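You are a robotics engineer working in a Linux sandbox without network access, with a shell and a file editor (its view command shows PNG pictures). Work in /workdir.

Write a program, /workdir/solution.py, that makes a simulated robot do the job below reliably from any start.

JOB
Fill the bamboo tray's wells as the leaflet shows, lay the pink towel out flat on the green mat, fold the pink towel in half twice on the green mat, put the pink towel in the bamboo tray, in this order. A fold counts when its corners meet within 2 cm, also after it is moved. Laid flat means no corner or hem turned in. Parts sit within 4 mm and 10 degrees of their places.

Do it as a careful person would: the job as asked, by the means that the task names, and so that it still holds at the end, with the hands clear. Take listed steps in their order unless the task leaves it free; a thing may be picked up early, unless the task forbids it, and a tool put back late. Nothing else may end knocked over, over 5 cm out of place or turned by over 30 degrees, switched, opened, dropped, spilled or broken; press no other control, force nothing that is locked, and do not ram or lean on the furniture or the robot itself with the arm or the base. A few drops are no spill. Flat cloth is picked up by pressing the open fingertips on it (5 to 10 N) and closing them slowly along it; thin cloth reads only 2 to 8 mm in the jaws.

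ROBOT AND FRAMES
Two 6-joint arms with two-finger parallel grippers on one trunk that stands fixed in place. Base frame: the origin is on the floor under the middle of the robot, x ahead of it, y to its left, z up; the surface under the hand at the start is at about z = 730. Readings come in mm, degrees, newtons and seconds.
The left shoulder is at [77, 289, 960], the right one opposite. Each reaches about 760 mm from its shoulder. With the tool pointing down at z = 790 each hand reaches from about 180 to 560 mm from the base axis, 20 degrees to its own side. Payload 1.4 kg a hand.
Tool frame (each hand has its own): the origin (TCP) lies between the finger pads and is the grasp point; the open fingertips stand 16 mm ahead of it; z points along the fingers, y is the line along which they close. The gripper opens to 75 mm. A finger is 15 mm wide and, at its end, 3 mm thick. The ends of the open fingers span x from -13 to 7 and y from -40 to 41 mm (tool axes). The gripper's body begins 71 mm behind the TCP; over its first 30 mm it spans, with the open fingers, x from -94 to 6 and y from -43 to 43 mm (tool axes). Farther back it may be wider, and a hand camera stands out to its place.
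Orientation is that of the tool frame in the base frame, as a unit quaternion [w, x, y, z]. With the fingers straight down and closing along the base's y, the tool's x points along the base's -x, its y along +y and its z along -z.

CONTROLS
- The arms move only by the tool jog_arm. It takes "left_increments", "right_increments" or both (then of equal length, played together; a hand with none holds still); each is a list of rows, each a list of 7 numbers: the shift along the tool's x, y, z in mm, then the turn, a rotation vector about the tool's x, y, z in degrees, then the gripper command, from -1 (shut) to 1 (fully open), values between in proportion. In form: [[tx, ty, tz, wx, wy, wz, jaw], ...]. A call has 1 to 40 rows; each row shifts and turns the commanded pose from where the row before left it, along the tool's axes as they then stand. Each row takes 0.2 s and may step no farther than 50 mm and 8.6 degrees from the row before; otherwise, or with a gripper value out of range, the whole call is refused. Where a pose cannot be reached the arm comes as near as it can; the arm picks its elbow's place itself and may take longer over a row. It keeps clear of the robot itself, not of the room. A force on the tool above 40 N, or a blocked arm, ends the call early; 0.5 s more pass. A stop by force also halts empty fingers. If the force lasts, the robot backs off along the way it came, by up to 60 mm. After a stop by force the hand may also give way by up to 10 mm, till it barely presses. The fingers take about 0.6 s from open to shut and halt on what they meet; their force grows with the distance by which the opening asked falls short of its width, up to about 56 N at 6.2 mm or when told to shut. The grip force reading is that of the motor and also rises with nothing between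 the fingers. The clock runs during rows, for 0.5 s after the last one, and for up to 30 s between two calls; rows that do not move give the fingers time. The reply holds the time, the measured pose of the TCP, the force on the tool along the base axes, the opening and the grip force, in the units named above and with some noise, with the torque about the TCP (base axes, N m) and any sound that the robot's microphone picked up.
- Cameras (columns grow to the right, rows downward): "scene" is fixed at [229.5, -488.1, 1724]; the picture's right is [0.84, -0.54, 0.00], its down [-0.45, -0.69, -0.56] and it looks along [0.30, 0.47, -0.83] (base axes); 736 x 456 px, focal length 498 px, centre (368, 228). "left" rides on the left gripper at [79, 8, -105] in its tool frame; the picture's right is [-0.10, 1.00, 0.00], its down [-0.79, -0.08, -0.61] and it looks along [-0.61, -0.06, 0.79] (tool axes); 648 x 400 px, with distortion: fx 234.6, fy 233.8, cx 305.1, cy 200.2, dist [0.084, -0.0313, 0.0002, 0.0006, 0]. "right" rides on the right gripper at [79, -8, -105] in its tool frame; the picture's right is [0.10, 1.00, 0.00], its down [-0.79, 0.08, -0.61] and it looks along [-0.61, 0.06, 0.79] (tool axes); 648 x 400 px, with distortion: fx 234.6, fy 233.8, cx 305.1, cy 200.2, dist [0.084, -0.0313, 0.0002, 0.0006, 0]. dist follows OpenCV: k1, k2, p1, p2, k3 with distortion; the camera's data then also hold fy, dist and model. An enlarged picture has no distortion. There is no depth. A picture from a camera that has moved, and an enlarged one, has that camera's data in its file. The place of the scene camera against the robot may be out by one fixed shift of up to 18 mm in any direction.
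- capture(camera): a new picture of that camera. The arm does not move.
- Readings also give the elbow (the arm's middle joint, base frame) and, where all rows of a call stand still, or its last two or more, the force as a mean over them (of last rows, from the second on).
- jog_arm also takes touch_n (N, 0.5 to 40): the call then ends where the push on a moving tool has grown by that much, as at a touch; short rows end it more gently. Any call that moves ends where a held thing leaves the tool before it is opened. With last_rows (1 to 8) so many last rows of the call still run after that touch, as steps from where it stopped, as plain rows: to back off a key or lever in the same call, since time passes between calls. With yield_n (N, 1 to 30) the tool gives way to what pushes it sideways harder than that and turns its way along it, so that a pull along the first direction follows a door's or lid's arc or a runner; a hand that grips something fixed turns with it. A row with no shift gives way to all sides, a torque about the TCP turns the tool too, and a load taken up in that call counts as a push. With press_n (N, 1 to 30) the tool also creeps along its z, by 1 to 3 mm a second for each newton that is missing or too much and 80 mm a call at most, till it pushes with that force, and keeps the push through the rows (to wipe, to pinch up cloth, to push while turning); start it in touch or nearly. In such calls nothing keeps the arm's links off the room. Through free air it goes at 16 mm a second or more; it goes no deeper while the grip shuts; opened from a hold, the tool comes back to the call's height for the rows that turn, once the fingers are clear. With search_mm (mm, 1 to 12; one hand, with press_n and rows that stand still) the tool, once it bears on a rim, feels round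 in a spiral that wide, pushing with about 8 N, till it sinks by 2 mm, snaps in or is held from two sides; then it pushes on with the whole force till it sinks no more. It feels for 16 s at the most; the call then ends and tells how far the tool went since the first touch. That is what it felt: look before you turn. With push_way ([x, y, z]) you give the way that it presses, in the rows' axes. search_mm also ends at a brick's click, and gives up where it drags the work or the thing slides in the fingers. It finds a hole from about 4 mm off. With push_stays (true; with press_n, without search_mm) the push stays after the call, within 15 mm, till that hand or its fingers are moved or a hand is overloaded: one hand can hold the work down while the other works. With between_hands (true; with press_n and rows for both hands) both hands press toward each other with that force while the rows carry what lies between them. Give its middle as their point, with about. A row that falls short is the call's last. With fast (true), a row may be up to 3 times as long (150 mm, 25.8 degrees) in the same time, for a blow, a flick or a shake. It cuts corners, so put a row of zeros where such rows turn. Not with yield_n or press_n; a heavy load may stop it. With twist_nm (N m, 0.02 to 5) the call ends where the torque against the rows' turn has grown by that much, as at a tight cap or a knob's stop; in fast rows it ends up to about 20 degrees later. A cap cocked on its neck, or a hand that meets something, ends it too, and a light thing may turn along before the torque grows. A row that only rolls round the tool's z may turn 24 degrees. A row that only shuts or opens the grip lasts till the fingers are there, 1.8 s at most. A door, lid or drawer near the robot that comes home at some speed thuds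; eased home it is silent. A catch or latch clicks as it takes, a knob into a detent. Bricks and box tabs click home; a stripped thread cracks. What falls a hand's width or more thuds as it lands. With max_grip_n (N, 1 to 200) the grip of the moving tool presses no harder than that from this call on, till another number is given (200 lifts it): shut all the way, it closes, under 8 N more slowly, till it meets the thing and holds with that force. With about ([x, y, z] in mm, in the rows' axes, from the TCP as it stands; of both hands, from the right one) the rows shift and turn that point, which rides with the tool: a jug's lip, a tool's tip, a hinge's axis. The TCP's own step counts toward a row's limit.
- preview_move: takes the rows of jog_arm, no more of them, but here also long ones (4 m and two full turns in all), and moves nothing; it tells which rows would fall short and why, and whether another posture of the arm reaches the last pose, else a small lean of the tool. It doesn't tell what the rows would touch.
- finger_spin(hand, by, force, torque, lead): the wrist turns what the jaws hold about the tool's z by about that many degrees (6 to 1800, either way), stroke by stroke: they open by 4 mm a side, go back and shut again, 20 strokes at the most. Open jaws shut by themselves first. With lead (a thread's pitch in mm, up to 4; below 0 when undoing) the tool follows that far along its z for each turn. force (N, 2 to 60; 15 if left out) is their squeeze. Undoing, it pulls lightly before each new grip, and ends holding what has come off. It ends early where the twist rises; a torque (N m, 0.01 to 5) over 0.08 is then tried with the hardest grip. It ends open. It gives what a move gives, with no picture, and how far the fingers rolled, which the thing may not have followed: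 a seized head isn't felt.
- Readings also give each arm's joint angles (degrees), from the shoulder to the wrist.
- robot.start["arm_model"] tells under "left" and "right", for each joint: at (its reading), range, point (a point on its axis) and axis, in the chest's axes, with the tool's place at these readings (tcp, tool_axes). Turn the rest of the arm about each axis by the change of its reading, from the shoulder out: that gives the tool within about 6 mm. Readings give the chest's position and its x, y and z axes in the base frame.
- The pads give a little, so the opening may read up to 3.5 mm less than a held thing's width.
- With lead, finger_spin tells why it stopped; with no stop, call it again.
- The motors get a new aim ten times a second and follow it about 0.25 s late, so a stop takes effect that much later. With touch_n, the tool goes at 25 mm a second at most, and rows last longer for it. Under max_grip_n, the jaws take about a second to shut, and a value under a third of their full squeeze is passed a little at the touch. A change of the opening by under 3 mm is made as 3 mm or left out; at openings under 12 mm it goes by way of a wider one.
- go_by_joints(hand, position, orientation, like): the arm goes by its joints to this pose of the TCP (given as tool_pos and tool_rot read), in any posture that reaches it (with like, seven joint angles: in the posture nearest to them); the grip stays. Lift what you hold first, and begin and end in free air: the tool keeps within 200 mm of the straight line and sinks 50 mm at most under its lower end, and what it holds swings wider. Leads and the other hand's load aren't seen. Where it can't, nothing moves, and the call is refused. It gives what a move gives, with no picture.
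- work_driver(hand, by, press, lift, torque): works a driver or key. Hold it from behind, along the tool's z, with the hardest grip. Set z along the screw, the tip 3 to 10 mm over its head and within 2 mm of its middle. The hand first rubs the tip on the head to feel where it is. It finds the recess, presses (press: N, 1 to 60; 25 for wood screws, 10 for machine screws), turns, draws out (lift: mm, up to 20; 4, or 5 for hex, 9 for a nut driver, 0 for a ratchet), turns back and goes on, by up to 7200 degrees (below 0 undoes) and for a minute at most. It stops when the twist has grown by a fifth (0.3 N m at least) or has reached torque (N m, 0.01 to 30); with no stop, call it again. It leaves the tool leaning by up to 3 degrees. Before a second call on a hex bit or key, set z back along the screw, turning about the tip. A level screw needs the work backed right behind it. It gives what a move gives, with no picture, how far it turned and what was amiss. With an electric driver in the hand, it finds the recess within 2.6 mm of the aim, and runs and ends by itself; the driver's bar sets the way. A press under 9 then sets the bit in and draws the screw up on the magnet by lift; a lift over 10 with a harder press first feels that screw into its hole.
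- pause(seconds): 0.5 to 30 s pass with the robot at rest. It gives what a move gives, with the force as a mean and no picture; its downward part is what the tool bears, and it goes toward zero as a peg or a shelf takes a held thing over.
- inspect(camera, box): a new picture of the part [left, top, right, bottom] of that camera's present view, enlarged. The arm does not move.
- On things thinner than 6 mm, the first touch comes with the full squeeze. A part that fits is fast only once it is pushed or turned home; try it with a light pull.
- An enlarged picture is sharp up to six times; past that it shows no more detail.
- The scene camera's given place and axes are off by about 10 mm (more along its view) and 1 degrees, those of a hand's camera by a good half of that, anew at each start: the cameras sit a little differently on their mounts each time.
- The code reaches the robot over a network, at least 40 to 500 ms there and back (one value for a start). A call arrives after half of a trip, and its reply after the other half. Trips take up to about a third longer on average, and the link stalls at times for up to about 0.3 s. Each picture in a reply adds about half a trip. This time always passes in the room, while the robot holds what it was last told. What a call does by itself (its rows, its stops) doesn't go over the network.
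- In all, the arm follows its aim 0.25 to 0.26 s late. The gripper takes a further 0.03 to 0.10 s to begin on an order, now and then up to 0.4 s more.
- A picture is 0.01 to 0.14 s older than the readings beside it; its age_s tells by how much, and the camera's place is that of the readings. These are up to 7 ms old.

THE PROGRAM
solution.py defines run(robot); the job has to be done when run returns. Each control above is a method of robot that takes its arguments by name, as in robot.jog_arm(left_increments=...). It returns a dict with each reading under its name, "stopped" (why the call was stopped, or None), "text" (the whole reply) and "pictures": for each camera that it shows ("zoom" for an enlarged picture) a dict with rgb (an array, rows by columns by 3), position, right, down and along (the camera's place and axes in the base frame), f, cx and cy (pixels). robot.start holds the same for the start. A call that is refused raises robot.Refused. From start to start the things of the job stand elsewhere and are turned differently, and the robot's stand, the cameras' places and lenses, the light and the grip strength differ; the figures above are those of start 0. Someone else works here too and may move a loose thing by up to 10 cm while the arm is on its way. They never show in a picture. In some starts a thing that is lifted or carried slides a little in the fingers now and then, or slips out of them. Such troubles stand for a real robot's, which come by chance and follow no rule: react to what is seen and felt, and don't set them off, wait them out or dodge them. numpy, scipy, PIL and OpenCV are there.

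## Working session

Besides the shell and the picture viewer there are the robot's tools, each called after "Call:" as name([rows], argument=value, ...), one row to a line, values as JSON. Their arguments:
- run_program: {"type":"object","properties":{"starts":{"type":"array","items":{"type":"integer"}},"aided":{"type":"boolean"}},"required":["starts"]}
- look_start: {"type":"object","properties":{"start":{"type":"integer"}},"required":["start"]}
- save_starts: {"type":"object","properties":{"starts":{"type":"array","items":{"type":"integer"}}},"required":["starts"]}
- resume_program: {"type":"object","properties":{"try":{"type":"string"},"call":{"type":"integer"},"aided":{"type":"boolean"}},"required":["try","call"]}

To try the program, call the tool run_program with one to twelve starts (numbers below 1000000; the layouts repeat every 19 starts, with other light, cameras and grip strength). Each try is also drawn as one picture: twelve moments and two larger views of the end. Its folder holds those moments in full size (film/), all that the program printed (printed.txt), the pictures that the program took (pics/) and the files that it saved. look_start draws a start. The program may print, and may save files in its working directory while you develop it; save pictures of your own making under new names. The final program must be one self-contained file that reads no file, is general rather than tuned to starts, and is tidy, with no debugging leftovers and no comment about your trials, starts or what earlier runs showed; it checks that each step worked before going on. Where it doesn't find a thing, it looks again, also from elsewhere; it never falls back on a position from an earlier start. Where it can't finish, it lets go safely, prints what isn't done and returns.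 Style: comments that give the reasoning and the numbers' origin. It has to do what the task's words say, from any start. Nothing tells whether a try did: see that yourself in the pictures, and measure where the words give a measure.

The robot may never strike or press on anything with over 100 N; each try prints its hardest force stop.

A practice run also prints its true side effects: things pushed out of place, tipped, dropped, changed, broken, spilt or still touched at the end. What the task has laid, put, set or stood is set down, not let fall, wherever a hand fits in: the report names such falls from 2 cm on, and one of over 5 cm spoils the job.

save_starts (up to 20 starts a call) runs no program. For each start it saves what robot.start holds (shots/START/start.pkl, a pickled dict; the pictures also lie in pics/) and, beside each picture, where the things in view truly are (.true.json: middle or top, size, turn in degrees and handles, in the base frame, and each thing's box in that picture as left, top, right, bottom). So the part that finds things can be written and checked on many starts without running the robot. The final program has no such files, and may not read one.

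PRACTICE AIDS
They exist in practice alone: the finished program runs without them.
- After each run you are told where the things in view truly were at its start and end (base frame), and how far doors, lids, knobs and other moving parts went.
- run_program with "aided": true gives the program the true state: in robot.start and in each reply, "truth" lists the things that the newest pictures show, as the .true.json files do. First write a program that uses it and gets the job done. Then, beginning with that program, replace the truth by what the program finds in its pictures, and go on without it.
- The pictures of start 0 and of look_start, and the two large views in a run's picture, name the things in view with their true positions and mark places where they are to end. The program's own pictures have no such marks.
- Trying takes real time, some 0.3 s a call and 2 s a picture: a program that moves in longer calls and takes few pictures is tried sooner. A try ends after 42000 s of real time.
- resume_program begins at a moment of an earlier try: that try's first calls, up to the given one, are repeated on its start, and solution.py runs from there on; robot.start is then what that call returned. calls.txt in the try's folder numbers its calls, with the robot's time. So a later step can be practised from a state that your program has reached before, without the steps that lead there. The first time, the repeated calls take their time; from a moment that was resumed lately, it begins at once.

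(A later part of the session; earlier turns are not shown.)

Call:
run_program(starts=[38,39,40,41,42,43,44,45,46,47,48,49], aided=true)

```text
start 38: the program ran to its end; ended at 1093 s after 588 calls; force stops 0; side effects: none; picture: runs/101_start38/film.png
truly, at the start (base frame, mm): base coat bottle middle [485.0, -305.0, 772.0], turned -90.0 degrees; colour coat bottle middle [420.0, -255.0, 772.0], turned -90.0 degrees; gloss coat bottle middle [355.0, -205.0, 772.0], turned -90.0 degrees; nail oil bottle middle [490.0, -205.0, 772.0], turned -90.0 degrees; sanding block middle [350.0, -303.0, 772.0], turned -90.0 degrees; pink towel middle [453.0, 241.0, 753.0], its own corners [[498.0, 336.0, 733.0], [398.0, 247.0, 733.0], [350.0, 171.0, 733.0], [616.0, 284.0, 733.0]], 30% lying open; green mat top [560.0, 65.0, 730.0], turned 90.0 degrees; bamboo tray top [424.0, -255.0, 735.0], turned -90.0 degrees; swatch stick middle [524.0, -468.0, 748.0], turned 89.0 degrees; swatch stick middle [558.0, -468.0, 748.0], turned 90.0 degrees; bamboo tray middle [450.0, -255.0, 743.0], turned -90.0 degrees; swatch stick middle [592.0, -468.0, 748.0], turned 91.0 degrees
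truly, at the end (base frame, mm): base coat bottle middle [587.0, -178.0, 775.0], turned -90.0 degrees; colour coat bottle middle [587.0, -217.0, 775.0], turned -90.0 degrees; gloss coat bottle middle [585.0, -258.0, 775.0], turned -90.0 degrees; nail oil bottle middle [587.0, -298.0, 775.0], turned -90.0 degrees; sanding block middle [586.0, -334.0, 775.0], turned -90.0 degrees; pink towel middle [422.0, -247.0, 748.0], its own corners [[523.0, -188.0, 755.0], [515.0, -194.0, 738.0], [522.0, -187.0, 743.0], [534.0, -178.0, 746.0]], 27% lying open; green mat top [560.0, 65.0, 730.0], turned 90.0 degrees; bamboo tray top [424.0, -255.0, 735.0], turned -90.0 degrees; swatch stick middle [524.0, -468.0, 748.0], turned 89.0 degrees; bamboo tray middle [450.0, -255.0, 743.0], turned -90.0 degrees; swatch stick middle [558.0, -468.0, 748.0], turned 90.0 degrees; swatch stick middle [592.0, -468.0, 748.0], turned 91.0 degrees; stick rest middle [610.0, -470.0, 737.0], turned -90.0 degrees; swatch stick middle [629.0, -468.0, 748.0], turned 89.0 degrees
The job is done.

start 39: the program ran to its end; ended at 1642 s after 737 calls; force stops 0; side effects: none; picture: runs/101_start39/film.png
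truly, at the start (base frame, mm): base coat bottle middle [385.0, -205.0, 772.0], turned -90.0 degrees; colour coat bottle middle [320.0, -155.0, 772.0], turned -90.0 degrees; gloss coat bottle middle [255.0, -105.0, 772.0], turned -90.0 degrees; nail oil bottle middle [390.0, -105.0, 772.0], turned -90.0 degrees; sanding block middle [250.0, -203.0, 772.0], turned -90.0 degrees; pink towel middle [406.0, 389.0, 754.0], its own corners [[463.0, 477.0, 733.0], [353.0, 400.0, 733.0], [303.0, 321.0, 733.0], [552.0, 417.0, 733.0]], 27% lying open; green mat top [460.0, 165.0, 730.0], turned 90.0 degrees; bamboo tray top [323.0, -155.0, 735.0], turned -90.0 degrees; swatch stick middle [424.0, -368.0, 748.0], turned 89.0 degrees; swatch stick middle [458.0, -368.0, 748.0], turned 90.0 degrees; swatch stick middle [491.0, -368.0, 748.0], turned 91.0 degrees; stick rest middle [510.0, -370.0, 737.0], turned -90.0 degrees; swatch stick middle [529.0, -368.0, 748.0], turned 89.0 degrees; fan stand middle [475.0, -585.0, 762.0], turned -90.0 degrees; swatch stick middle [563.0, -368.0, 748.0], turned 90.0 degrees; bamboo tray middle [350.0, -155.0, 743.0], turned -90.0 degrees
truly, at the end (base frame, mm): base coat bottle middle [487.0, -77.0, 775.0], turned -90.0 degrees; colour coat bottle middle [487.0, -117.0, 775.0], turned -91.0 degrees; gloss coat bottle middle [486.0, -157.0, 775.0], turned -90.0 degrees; nail oil bottle middle [487.0, -197.0, 775.0], turned -90.0 degrees; sanding block middle [486.0, -235.0, 775.0], turned -90.0 degrees; pink towel middle [356.0, 256.0, 745.0], its own corners [[286.0, 368.0, 733.0], [382.0, 249.0, 733.0], [280.0, 315.0, 735.0], [303.0, 358.0, 733.0]], 28% lying open; green mat top [460.0, 165.0, 730.0], turned 90.0 degrees; bamboo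 tray top [324.0, -155.0, 735.0], turned -90.0 degrees; swatch stick middle [424.0, -368.0, 748.0], turned 89.0 degrees; swatch stick middle [458.0, -368.0, 748.0], turned 90.0 degrees; swatch stick middle [491.0, -368.0, 748.0], turned 91.0 degrees; stick rest middle [510.0, -370.0, 737.0], turned -90.0 degrees; swatch stick middle [529.0, -368.0, 748.0], turned 89.0 degrees; bamboo tray middle [350.0, -155.0, 743.0], turned -90.0 degrees; fan stand middle [475.0, -585.0, 762.0], turned -90.0 degrees; swatch stick middle [563.0, -368.0, 748.0], turned 90.0 degrees
Not done: the towel is not folded and in the tray (the towel does not come to lie as it should).

start 40: the program ran to its end; ended at 1049 s after 484 calls; force stops 0; side effects: none; picture: runs/101_start40/film.png
truly, at the start (base frame, mm): base coat bottle middle [435.0, -405.0, 772.0], turned -90.0 degrees; colour coat bottle middle [370.0, -355.0, 772.0], turned -90.0 degrees; gloss coat bottle middle [305.0, -305.0, 772.0], turned -90.0 degrees; nail oil bottle middle [440.0, -305.0, 772.0], turned -90.0 degrees; sanding block middle [300.0, -403.0, 772.0], turned -90.0 degrees; pink towel middle [510.0, 143.0, 754.0], its own corners [[581.0, 228.0, 733.0], [466.0, 157.0, 733.0], [403.0, 98.0, 735.0], [661.0, 161.0, 738.0]], 28% lying open; green mat top [510.0, -35.0, 730.0], turned 90.0 degrees; bamboo tray top [373.0, -355.0, 735.0], turned -90.0 degrees; bamboo tray middle [400.0, -355.0, 743.0], turned -90.0 degrees; leaflet middle [699.0, -78.0, 863.0], turned -85.0 degrees; swatch stick middle [474.0, -568.0, 748.0], turned 89.0 degrees; swatch stick middle [508.0, -568.0, 748.0], turned 90.0 degrees
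truly, at the end (base frame, mm): base coat bottle middle [537.0, -277.0, 775.0], turned -90.0 degrees; colour coat bottle middle [535.0, -317.0, 775.0], turned -90.0 degrees; gloss coat bottle middle [535.0, -356.0, 775.0], turned -90.0 degrees; nail oil bottle middle [537.0, -397.0, 775.0], turned -90.0 degrees; sanding block middle [537.0, -435.0, 775.0], turned -89.0 degrees; pink towel middle [374.0, -346.0, 747.0], its own corners [[467.0, -285.0, 754.0], [477.0, -306.0, 738.0], [485.0, -298.0, 742.0], [481.0, -288.0, 748.0]], 27% lying open; green mat top [510.0, -35.0, 730.0], turned 90.0 degrees; bamboo tray top [374.0, -355.0, 735.0], turned -90.0 degrees; bamboo tray middle [400.0, -355.0, 743.0], turned -90.0 degrees; swatch stick middle [474.0, -568.0, 748.0], turned 89.0 degrees; swatch stick middle [508.0, -568.0, 748.0], turned 90.0 degrees; swatch stick middle [541.0, -568.0, 748.0], turned 91.0 degrees; stick rest middle [560.0, -570.0, 737.0], turned -90.0 degrees; swatch stick middle [579.0, -568.0, 748.0], turned 89.0 degrees
The job is done.

start 41: the program ran to its end; ended at 1546 s after 670 calls; force stops 0; side effects: none; picture: runs/101_start41/film.png
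truly, at the start (base frame, mm): base coat bottle middle [485.0, -405.0, 772.0], turned -90.0 degrees; colour coat bottle middle [420.0, -355.0, 772.0], turned -90.0 degrees; gloss coat bottle middle [355.0, -305.0, 772.0], turned -90.0 degrees; nail oil bottle middle [490.0, -305.0, 772.0], turned -90.0 degrees; sanding block middle [350.0, -403.0, 772.0], turned -90.0 degrees; pink towel middle [564.0, 188.0, 754.0], its own corners [[634.0, 271.0, 733.0], [517.0, 205.0, 734.0], [454.0, 159.0, 733.0], [714.0, 190.0, 733.0]], 27% lying open; green mat top [560.0, -35.0, 730.0], turned 90.0 degrees; bamboo tray top [423.0, -355.0, 735.0], turned -90.0 degrees; swatch stick middle [524.0, -568.0, 748.0], turned 89.0 degrees; bamboo tray middle [450.0, -355.0, 743.0], turned -90.0 degrees; swatch stick middle [558.0, -568.0, 748.0], turned 90.0 degrees; swatch stick middle [591.0, -568.0, 748.0], turned 91.0 degrees
truly, at the end (base frame, mm): base coat bottle middle [587.0, -278.0, 775.0], turned -90.0 degrees; colour coat bottle middle [585.0, -317.0, 775.0], turned -90.0 degrees; gloss coat bottle middle [587.0, -357.0, 775.0], turned -90.0 degrees; nail oil bottle middle [587.0, -397.0, 775.0], turned -90.0 degrees; sanding block middle [586.0, -435.0, 775.0], turned -90.0 degrees; pink towel middle [417.0, -358.0, 749.0], its own corners [[510.0, -293.0, 752.0], [517.0, -316.0, 738.0], [508.0, -291.0, 738.0], [525.0, -287.0, 738.0]], 26% lying open; green mat top [560.0, -35.0, 730.0], turned 90.0 degrees; bamboo tray top [424.0, -355.0, 735.0], turned -90.0 degrees; bamboo tray middle [450.0, -355.0, 743.0], turned -90.0 degrees; swatch stick middle [524.0, -568.0, 748.0], turned 89.0 degrees; swatch stick middle [558.0, -568.0, 748.0], turned 90.0 degrees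; swatch stick middle [591.0, -568.0, 748.0], turned 91.0 degrees
The job is done.

start 42: the program ran to its end; ended at 144 s after 98 calls; force stops 0; side effects: none; picture: runs/101_start42/film.png
truly, at the start (base frame, mm): base coat bottle middle [378.0, -283.0, 772.0], turned -175.0 degrees; colour coat bottle middle [422.0, -214.0, 772.0], turned -175.0 degrees; gloss coat bottle middle [466.0, -145.0, 772.0], turned -175.0 degrees; nail oil bottle middle [478.0, -279.0, 772.0], turned -175.0 degrees; sanding block middle [368.0, -149.0, 772.0], turned -175.0 degrees; pink towel middle [493.0, 240.0, 751.0], its own corners [[572.0, 317.0, 733.0], [453.0, 256.0, 732.0], [382.0, 179.0, 733.0], [642.0, 247.0, 733.0]], 29% lying open; green mat top [510.0, 15.0, 730.0], turned 90.0 degrees; bamboo tray top [423.0, -218.0, 735.0], turned -175.0 degrees; swatch stick middle [474.0, -518.0, 748.0], turned 89.0 degrees; swatch stick middle [508.0, -518.0, 748.0], turned 90.0 degrees; bamboo tray middle [425.0, -244.0, 743.0], turned -175.0 degrees; swatch stick middle [541.0, -518.0, 748.0], turned 91.0 degrees; stick rest middle [560.0, -520.0, 737.0], turned -90.0 degrees; swatch stick middle [579.0, -518.0, 748.0], turned 89.0 degrees; swatch stick middle [613.0, -518.0, 748.0], turned 90.0 degrees
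truly, at the end (base frame, mm): base coat bottle middle [381.0, -308.0, 772.0], turned 170.0 degrees; colour coat bottle middle [422.0, -214.0, 772.0], turned -175.0 degrees; gloss coat bottle middle [466.0, -145.0, 772.0], turned -175.0 degrees; nail oil bottle middle [478.0, -279.0, 772.0], turned -175.0 degrees; sanding block middle [368.0, -149.0, 772.0], turned -175.0 degrees; pink towel middle [493.0, 240.0, 751.0], its own corners [[572.0, 317.0, 733.0], [453.0, 256.0, 732.0], [382.0, 179.0, 733.0], [642.0, 247.0, 733.0]], 29% lying open; green mat top [510.0, 15.0, 730.0], turned 90.0 degrees; bamboo tray top [423.0, -218.0, 735.0], turned -175.0 degrees; bamboo tray middle [425.0, -244.0, 743.0], turned -175.0 degrees; swatch stick middle [474.0, -518.0, 748.0], turned 89.0 degrees; swatch stick middle [508.0, -518.0, 748.0], turned 90.0 degrees; swatch stick middle [541.0, -518.0, 748.0], turned 91.0 degrees; stick rest middle [560.0, -520.0, 737.0], turned -90.0 degrees; swatch stick middle [579.0, -518.0, 748.0], turned 89.0 degrees; swatch stick middle [613.0, -518.0, 748.0], turned 90.0 degrees
Not done: the wells are not all filled, and the towel is not folded and in the tray (the base coat does not go into its well).

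start 43: the program ran to its end; ended at 1382 s after 730 calls; force stops 0; side effects: none; picture: runs/101_start43/film.png
truly, at the start (base frame, mm): base coat bottle middle [461.0, -335.0, 772.0], turned -175.0 degrees; colour coat bottle middle [506.0, -266.0, 772.0], turned -175.0 degrees; gloss coat bottle middle [550.0, -197.0, 772.0], turned -175.0 degrees; nail oil bottle middle [561.0, -332.0, 772.0], turned -175.0 degrees; sanding block middle [452.0, -200.0, 772.0], turned -175.0 degrees; pink towel middle [548.0, 156.0, 753.0], its own corners [[587.0, 258.0, 733.0], [492.0, 160.0, 733.0], [445.0, 90.0, 733.0], [692.0, 205.0, 734.0]], 28% lying open; green mat top [560.0, -35.0, 730.0], turned 90.0 degrees; bamboo tray top [506.0, -270.0, 735.0], turned -175.0 degrees; swatch stick middle [524.0, -568.0, 748.0], turned 89.0 degrees; bamboo tray middle [508.0, -296.0, 743.0], turned -175.0 degrees; swatch stick middle [558.0, -568.0, 748.0], turned 90.0 degrees; swatch stick middle [591.0, -568.0, 748.0], turned 91.0 degrees; stick rest middle [610.0, -570.0, 737.0], turned -90.0 degrees
truly, at the end (base frame, mm): base coat bottle middle [597.0, -426.0, 775.0], turned -176.0 degrees; colour coat bottle middle [556.0, -429.0, 775.0], turned -176.0 degrees; gloss coat bottle middle [517.0, -432.0, 775.0], turned -176.0 degrees; nail oil bottle middle [477.0, -434.0, 775.0], turned -175.0 degrees; sanding block middle [439.0, -439.0, 775.0], turned -175.0 degrees; pink towel middle [375.0, 246.0, 746.0], its own corners [[309.0, 307.0, 733.0], [337.0, 358.0, 735.0], [306.0, 351.0, 733.0], [455.0, 218.0, 736.0]], 25% lying open; green mat top [560.0, -35.0, 730.0], turned 90.0 degrees; bamboo tray top [506.0, -270.0, 735.0], turned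 -175.0 degrees; bamboo tray middle [508.0, -296.0, 743.0], turned -175.0 degrees; swatch stick middle [524.0, -568.0, 748.0], turned 89.0 degrees; swatch stick middle [558.0, -568.0, 748.0], turned 90.0 degrees; swatch stick middle [591.0, -568.0, 748.0], turned 91.0 degrees
Not done: the towel is not folded and in the tray (the towel does not come to lie as it should).

start 44: the program ran to its end; ended at 1534 s after 796 calls; force stops 0; side effects: none; picture: runs/101_start44/film.png
truly, at the start (base frame, mm): base coat bottle middle [535.0, -405.0, 772.0], turned -90.0 degrees; colour coat bottle middle [470.0, -355.0, 772.0], turned -90.0 degrees; gloss coat bottle middle [405.0, -305.0, 772.0], turned -90.0 degrees; nail oil bottle middle [540.0, -305.0, 772.0], turned -90.0 degrees; sanding block middle [400.0, -403.0, 772.0], turned -90.0 degrees; pink towel middle [584.0, 148.0, 753.0], its own corners [[656.0, 228.0, 733.0], [540.0, 166.0, 733.0], [472.0, 119.0, 733.0], [735.0, 155.0, 733.0]], 28% lying open; green mat top [610.0, -35.0, 730.0], turned 90.0 degrees; bamboo tray top [473.0, -355.0, 735.0], turned -90.0 degrees; bamboo tray middle [500.0, -355.0, 743.0], turned -90.0 degrees; swatch stick middle [574.0, -568.0, 748.0], turned 89.0 degrees
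truly, at the end (base frame, mm): base coat bottle middle [637.0, -277.0, 775.0], turned -90.0 degrees; colour coat bottle middle [636.0, -316.0, 775.0], turned -90.0 degrees; gloss coat bottle middle [637.0, -357.0, 775.0], turned -90.0 degrees; nail oil bottle middle [636.0, -397.0, 775.0], turned -90.0 degrees; sanding block middle [636.0, -436.0, 775.0], turned -90.0 degrees; pink towel middle [328.0, -46.0, 736.0], its own corners [[272.0, -120.0, 689.0], [265.0, -145.0, 704.0], [340.0, -123.0, 737.0], [281.0, 82.0, 636.0]], 27% lying open; green mat top [610.0, -35.0, 730.0], turned 90.0 degrees; bamboo tray top [474.0, -355.0, 735.0], turned -90.0 degrees; bamboo tray middle [500.0, -355.0, 743.0], turned -90.0 degrees; swatch stick middle [574.0, -568.0, 748.0], turned 89.0 degrees
Not done: the towel is not folded and in the tray (the towel does not come to lie as it should).

start 45: the program ran to its end; ended at 126 s after 66 calls; force stops 0; side effects: none; picture: runs/101_start45/film.png
truly, at the start (base frame, mm): base coat bottle middle [501.0, -246.0, 772.0], turned -76.0 degrees; colour coat bottle middle [426.0, -213.0, 772.0], turned -76.0 degrees; gloss coat bottle middle [351.0, -181.0, 772.0], turned -76.0 degrees; nail oil bottle middle [481.0, -148.0, 772.0], turned -76.0 degrees; sanding block middle [370.0, -277.0, 772.0], turned -76.0 degrees; pink towel middle [501.0, 299.0, 754.0], its own corners [[580.0, 365.0, 733.0], [453.0, 321.0, 733.0], [381.0, 274.0, 733.0], [647.0, 277.0, 737.0]], 26% lying open; green mat top [560.0, 65.0, 730.0], turned 90.0 degrees; bamboo tray top [429.0, -213.0, 735.0], turned -76.0 degrees; swatch stick middle [524.0, -468.0, 748.0], turned 89.0 degrees; swatch stick middle [558.0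, -468.0, 748.0], turned 90.0 degrees; swatch stick middle [591.0, -468.0, 748.0], turned 91.0 degrees; bamboo tray middle [455.0, -206.0, 743.0], turned -76.0 degrees; stick rest middle [610.0, -470.0, 737.0], turned -90.0 degrees; swatch stick middle [629.0, -468.0, 748.0], turned 89.0 degrees; fan stand middle [575.0, -685.0, 762.0], turned -90.0 degrees; swatch stick middle [663.0, -468.0, 748.0], turned 90.0 degrees
truly, at the end (base frame, mm): base coat bottle middle [501.0, -246.0, 772.0], turned -76.0 degrees; colour coat bottle middle [426.0, -213.0, 772.0], turned -76.0 degrees; gloss coat bottle middle [351.0, -181.0, 772.0], turned -76.0 degrees; nail oil bottle middle [481.0, -148.0, 772.0], turned -76.0 degrees; sanding block middle [370.0, -277.0, 772.0], turned -76.0 degrees; pink towel middle [501.0, 299.0, 754.0], its own corners [[580.0, 365.0, 733.0], [453.0, 321.0, 733.0], [381.0, 274.0, 733.0], [647.0, 277.0, 737.0]], 26% lying open; green mat top [560.0, 65.0, 730.0], turned 90.0 degrees; bamboo tray top [429.0, -213.0, 735.0], turned -76.0 degrees; swatch stick middle [524.0, -468.0, 748.0], turned 89.0 degrees; swatch stick middle [558.0, -468.0, 748.0], turned 90.0 degrees; bamboo tray middle [455.0, -206.0, 743.0], turned -76.0 degrees; swatch stick middle [591.0, -468.0, 748.0], turned 91.0 degrees; stick rest middle [610.0, -470.0, 737.0], turned -90.0 degrees; swatch stick middle [629.0, -468.0, 748.0], turned 89.0 degrees
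Not done: the wells are not all filled, and the towel is not folded and in the tray (the base coat does not go into its well).

start 46: the program ran to its end; ended at 927 s after 445 calls; force stops 0; side effects: none; picture: runs/101_start46/film.png
truly, at the start (base frame, mm): base coat bottle middle [435.0, -128.0, 772.0], turned 161.0 degrees; colour coat bottle middle [504.0, -82.0, 772.0], turned 161.0 degrees; gloss coat bottle middle [572.0, -37.0, 772.0], turned 161.0 degrees; nail oil bottle middle [528.0, -165.0, 772.0], turned 161.0 degrees; sanding block middle [481.0, -1.0, 772.0], turned 161.0 degrees; pink towel middle [535.0, 327.0, 752.0], its own corners [[610.0, 407.0, 733.0], [486.0, 353.0, 734.0], [418.0, 314.0, 733.0], [690.0, 313.0, 734.0]], 29% lying open; green mat top [560.0, 115.0, 730.0], turned 90.0 degrees; bamboo tray top [503.0, -86.0, 735.0], turned 161.0 degrees; swatch stick middle [524.0, -418.0, 748.0], turned 89.0 degrees; swatch stick middle [558.0, -418.0, 748.0], turned 90.0 degrees; swatch stick middle [592.0, -418.0, 748.0], turned 91.0 degrees; stick rest middle [610.0, -420.0, 737.0], turned -90.0 degrees; swatch stick middle [629.0, -418.0, 748.0], turned 89.0 degrees; bamboo tray middle [494.0, -111.0, 743.0], turned 161.0 degrees; fan stand middle [575.0, -635.0, 762.0], turned -90.0 degrees
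truly, at the end (base frame, mm): base coat bottle middle [524.0, -266.0, 775.0], turned 161.0 degrees; colour coat bottle middle [487.0, -253.0, 775.0], turned 162.0 degrees; gloss coat bottle middle [448.0, -240.0, 775.0], turned 161.0 degrees; nail oil bottle middle [410.0, -227.0, 775.0], turned 162.0 degrees; sanding block middle [375.0, -214.0, 775.0], turned 160.0 degrees; pink towel middle [516.0, -85.0, 748.0], its own corners [[528.0, -200.0, 753.0], [531.0, -190.0, 738.0], [533.0, -199.0, 742.0], [527.0, -215.0, 741.0]], 26% lying open; green mat top [560.0, 115.0, 730.0], turned 90.0 degrees; bamboo tray top [503.0, -86.0, 735.0], turned 161.0 degrees; swatch stick middle [524.0, -418.0, 748.0], turned 89.0 degrees; swatch stick middle [558.0, -418.0, 748.0], turned 90.0 degrees; swatch stick middle [592.0, -418.0, 748.0], turned 91.0 degrees; bamboo tray middle [494.0, -111.0, 743.0], turned 161.0 degrees; stick rest middle [610.0, -420.0, 737.0], turned -90.0 degrees; swatch stick middle [629.0, -418.0, 748.0], turned 89.0 degrees
The job is done.

start 47: the program ran to its end; ended at 1884 s after 748 calls; force stops 0; side effects: none; picture: runs/101_start47/film.png
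truly, at the start (base frame, mm): base coat bottle middle [435.0, -355.0, 772.0], turned -90.0 degrees; colour coat bottle middle [370.0, -305.0, 772.0], turned -90.0 degrees; gloss coat bottle middle [305.0, -255.0, 772.0], turned -90.0 degrees; nail oil bottle middle [440.0, -255.0, 772.0], turned -90.0 degrees; sanding block middle [300.0, -353.0, 772.0], turned -90.0 degrees; pink towel middle [430.0, 200.0, 755.0], its own corners [[479.0, 296.0, 733.0], [383.0, 202.0, 733.0], [327.0, 128.0, 733.0], [563.0, 257.0, 733.0]], 27% lying open; green mat top [510.0, 15.0, 730.0], turned 90.0 degrees; bamboo tray top [373.0, -305.0, 735.0], turned -90.0 degrees; swatch stick middle [474.0, -518.0, 748.0], turned 89.0 degrees; swatch stick middle [508.0, -518.0, 748.0], turned 90.0 degrees; bamboo tray middle [400.0, -305.0, 743.0], turned -90.0 degrees; swatch stick middle [541.0, -518.0, 748.0], turned 91.0 degrees; stick rest middle [560.0, -520.0, 737.0], turned -90.0 degrees; swatch stick middle [579.0, -518.0, 748.0], turned 89.0 degrees
truly, at the end (base frame, mm): base coat bottle middle [537.0, -227.0, 775.0], turned -90.0 degrees; colour coat bottle middle [537.0, -268.0, 775.0], turned -90.0 degrees; gloss coat bottle middle [537.0, -307.0, 775.0], turned -90.0 degrees; nail oil bottle middle [537.0, -347.0, 775.0], turned -90.0 degrees; sanding block middle [536.0, -386.0, 775.0], turned -90.0 degrees; pink towel middle [308.0, -61.0, 741.0], its own corners [[310.0, -173.0, 749.0], [314.0, -200.0, 736.0], [307.0, -187.0, 735.0], [290.0, -151.0, 754.0]], 28% lying open; green mat top [510.0, 15.0, 730.0], turned 90.0 degrees; bamboo tray top [374.0, -305.0, 735.0], turned -90.0 degrees; bamboo tray middle [400.0, -305.0, 743.0], turned -90.0 degrees;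 swatch stick middle [474.0, -518.0, 748.0], turned 89.0 degrees; swatch stick middle [508.0, -518.0, 748.0], turned 90.0 degrees; swatch stick middle [541.0, -518.0, 748.0], turned 91.0 degrees; stick rest middle [560.0, -520.0, 737.0], turned -90.0 degrees; swatch stick middle [579.0, -518.0, 748.0], turned 89.0 degrees; swatch stick middle [613.0, -518.0, 748.0], turned 90.0 degrees
Not done: the towel is not folded and in the tray (the towel does not come to lie as it should).

start 48: the program ran to its end; ended at 1691 s after 785 calls; force stops 0; side effects: none; picture: runs/101_start48/film.png
truly, at the start (base frame, mm): base coat bottle middle [385.0, -305.0, 772.0], turned -90.0 degrees; colour coat bottle middle [320.0, -255.0, 772.0], turned -90.0 degrees; gloss coat bottle middle [255.0, -205.0, 772.0], turned -90.0 degrees; nail oil bottle middle [390.0, -205.0, 772.0], turned -90.0 degrees; sanding block middle [250.0, -303.0, 772.0], turned -90.0 degrees; pink towel middle [464.0, 267.0, 753.0], its own corners [[515.0, 359.0, 733.0], [412.0, 275.0, 733.0], [356.0, 193.0, 733.0], [628.0, 304.0, 733.0]], 31% lying open; green mat top [460.0, 65.0, 730.0], turned 90.0 degrees; bamboo tray top [323.0, -255.0, 735.0], turned -90.0 degrees; bamboo tray middle [350.0, -255.0, 743.0], turned -90.0 degrees; leaflet middle [680.0, 59.0, 863.0], turned -105.0 degrees; swatch stick middle [424.0, -468.0, 748.0], turned 89.0 degrees; swatch stick middle [458.0, -468.0, 748.0], turned 90.0 degrees; swatch stick middle [491.0, -468.0, 748.0], turned 91.0 degrees
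truly, at the end (base frame, mm): base coat bottle middle [485.0, -179.0, 775.0], turned -89.0 degrees; colour coat bottle middle [485.0, -219.0, 775.0], turned -87.0 degrees; gloss coat bottle middle [486.0, -260.0, 775.0], turned -89.0 degrees; nail oil bottle middle [486.0, -300.0, 775.0], turned -90.0 degrees; sanding block middle [486.0, -337.0, 775.0], turned -89.0 degrees; pink towel middle [303.0, 302.0, 738.0], its own corners [[326.0, 99.0, 737.0], [321.0, 169.0, 739.0], [268.0, 414.0, 740.0], [480.0, 326.0, 733.0]], 55% lying open; green mat top [460.0, 65.0, 730.0], turned 90.0 degrees; bamboo tray top [323.0, -259.0, 735.0], turned -89.0 degrees; swatch stick middle [424.0, -468.0, 748.0], turned 89.0 degrees; bamboo tray middle [350.0, -259.0, 743.0], turned -89.0 degrees; swatch stick middle [458.0, -468.0, 748.0], turned 90.0 degrees; swatch stick middle [491.0, -468.0, 748.0], turned 91.0 degrees; stick rest middle [510.0, -470.0, 737.0], turned -90.0 degrees; swatch stick middle [529.0, -468.0, 748.0], turned 89.0 degrees; swatch stick middle [563.0, -468.0, 748.0], turned 90.0 degrees; swatch stick middle [596.0, -468.0, 748.0], turned 91.0 degrees
Not done: the towel is not folded and in the tray (the towel does not come to lie as it should).

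start 49: the program ran to its end; ended at 1153 s after 553 calls; force stops 0; side effects: none; picture: runs/101_start49/film.png
truly, at the start (base frame, mm): base coat bottle middle [435.0, -255.0, 772.0], turned -90.0 degrees; colour coat bottle middle [370.0, -205.0, 772.0], turned -90.0 degrees; gloss coat bottle middle [305.0, -155.0, 772.0], turned -90.0 degrees; nail oil bottle middle [440.0, -155.0, 772.0], turned -90.0 degrees; sanding block middle [300.0, -253.0, 772.0], turned -90.0 degrees; pink towel middle [481.0, 291.0, 751.0], its own corners [[549.0, 379.0, 733.0], [456.0, 306.0, 733.0], [372.0, 226.0, 734.0], [632.0, 309.0, 739.0]], 30% lying open; green mat top [510.0, 115.0, 730.0], turned 90.0 degrees; bamboo tray top [374.0, -205.0, 735.0], turned -90.0 degrees; bamboo tray middle [400.0, -205.0, 743.0], turned -90.0 degrees; swatch stick middle [474.0, -418.0, 748.0], turned 89.0 degrees; swatch stick middle [508.0, -418.0, 748.0], turned 90.0 degrees; swatch stick middle [542.0, -418.0, 748.0], turned 91.0 degrees
truly, at the end (base frame, mm): base coat bottle middle [537.0, -127.0, 775.0], turned -90.0 degrees; colour coat bottle middle [537.0, -167.0, 775.0], turned -90.0 degrees; gloss coat bottle middle [537.0, -207.0, 775.0], turned -89.0 degrees; pink towel middle [375.0, -206.0, 748.0], its own corners [[471.0, -138.0, 755.0], [466.0, -147.0, 738.0], [472.0, -143.0, 742.0], [481.0, -140.0, 746.0]], 26% lying open; green mat top [510.0, 115.0, 730.0], turned 90.0 degrees; bamboo tray top [374.0, -205.0, 735.0], turned -90.0 degrees; swatch stick middle [474.0, -418.0, 748.0], turned 89.0 degrees; swatch stick middle [508.0, -418.0, 748.0], turned 90.0 degrees; bamboo tray middle [400.0, -205.0, 743.0], turned -90.0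 degrees; swatch stick middle [542.0, -418.0, 748.0], turned 91.0 degrees; stick rest middle [560.0, -420.0, 737.0], turned -90.0 degrees; swatch stick middle [579.0, -418.0, 748.0], turned 89.0 degrees; swatch stick middle [613.0, -418.0, 748.0], turned 90.0 degrees; fan stand middle [525.0, -635.0, 762.0], turned -90.0 degrees
The job is done.
```

```bash
cd /workdir; python qs.py 101; grep -h . runs/101_*/printed.txt | sort | uniq -c
```

```text
1_38 Y 34 T 57 S 105 S 114 S 114 |F -2,9 0,-9 w7.7 |U 0,-9 9,-14 -1,-6 m17 g12.7 ||undo4.0 55 S 62 S 106 S 105 S 105 S 113 |F 2,-10 -1,-14 w7.4 |U -2,-13 10,-20 3,-10 m22 g10.8 |B -2,-13 9,-20 -3,-14 m22 w11.3 |T 7,-7 19,-16 8,-6 m25 g5.3
1_39 Y 31 T 59 T 37 T 48 T 49 T 54 T 44 T 41 T 43 T 43 S 53 S 116 |F 2,-6 -4,-10 w7.2 |U 26,-3 -3,-9 8,-2 m30 g17.1 ||undo15.2 30 ||undo11.2 30 ||undo12.0 29 ||undo12.8 30 ||undo13.6 30 ||undo12.4 30 ||undo12.0 29 ||undo9.6 29 ||undo12.4 31 ||undo11.2 32 ||undo11.6 31 ||undo10.4 32 ||undo10.0
1_40 Y 35 T 62 S 113 S 111 S 114 |F -4,9 1,-11 w7.4 |U 1,-10 22,-10 9,-2 m24 g13.3 ||undo3.8 48 S 114 |F 9,-8 2,-11 w6.7 |U 2,-11 -12,-9 3,-11 m16 g15.3 |B 2,-11 -21,-15 2,-13 m26 w11.0 |T 8,-8 3,-18 -11,-21 m23 g2.3
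1_41 Y 32 T 64 S 115 |F 2,-7 7,-5 w8.0 |U 2,-7 18,-4 4,-4 m18 g13.5 ||undo8.0 50 O S 51 O S 52 S 56 S 56 S 66 S 70 S 73 S 84 S 85 S 112 |F 3,-13 -3,-22 w7.6 |U 9,-26 -5,-21 -10,-20 m28 |B 7,-28 -4,-21 -12,-23 m29 w11.2 |T -9,-25 8,-29 -7,-23 m30 g3.3
1_42 Y
1_43 Y 33 T 58 S 106 S 111 S 115 |F -1,-13 2,-11 w7.4 |U -1,-13 9,-13 -9,-7 m19 g0.2 ||undo9.3 28 ||undo17.9 28 ||undo17.9 29 ||undo17.9 29 ||undo15.0 29 ||undo15.6 28 ||undo16.1 28 ||undo17.7 28 ||undo17.1 28 ||undo14.6 28 ||undo14.4 29 ||undo14.8 28 ||undo17.5 29 ||undo13.3 28 ||undo14.1 28 ||undo16.1 29 ||undo13.7 29 ||undo14.6 29 ||undo14.4 28 ||undo13.7
1_44 X 33 T 59 S 113 S 113 S 113 |F 1,-23 -2,-13 w7.6 |U -1,-22 10,-13 -4,-6 m22 g15.2 ||undo7.2 29 T 33 T 35 T 35 T 35 T 37 36 T 38 T 37 37 T 40 T 37 T 37 T 36 34 T 37 T 38 T 37 T 33 T
1_45 X
1_46 Y 33 T 62 S 115 |F 1,-5 5,-5 w8.4 |U 1,-4 -88,8 -63,-7 m90 g-2.8 ||undo10.1 55 O S 107 S 115 |F 4,-10 1,-13 w7.0 |U 1,-12 21,-9 7,-1 m23 g14.6 |B 1,-12 19,-11 3,-4 m22 w11.9 |T 25,-4 8,-5 10,0 m25 g-3.5
1_47 X 30 T 60 S 111 S 104 S 105 S 113 |F -1,-17 0,-7 w7.9 |U -1,-16 5,-14 -14,-9 m20 g20.5 ||undo9.1 17 T 22 T 29 T 29 T 29 T 30 T 29 T 31 T 30 T 32 T 30 T 31 T 30 T 31 T 30 T 31 T 31 T 31 T
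1_48 Y 35 T 61 S 108 109 S 102 S 99 S 98 S 97 S 99 S 100 T 97 T 98 T 74 T 50 T 38 T 40 T 36 T 49 T 42 T 59 S 61 T 76 S 99 T 57 T 64 T 62 T
1_49 Y 35 T 65 T 67 S 113 |F -6,7 2,-8 w6.6 |U 1,-8 -3,-7 -16,-6 m17 g15.6 ||undo7.3 51 O S 64 S 73 S 73 S 78 S 113 |F 3,-7 -1,-8 w8.7 |U -2,-7 10,-7 1,-2 m12 g9.7 |B -1,-7 10,-6 0,-2 m12 w10.0 |T 6,-4 15,-7 5,-9 m17 g3.7
      5 Not done: the towel is not folded and in the tray (the towel does not come to lie as it should).
      2 Not done: the wells are not all filled, and the towel is not folded and in the tray (the base coat does not go into its well).
      5 The job is done.
```

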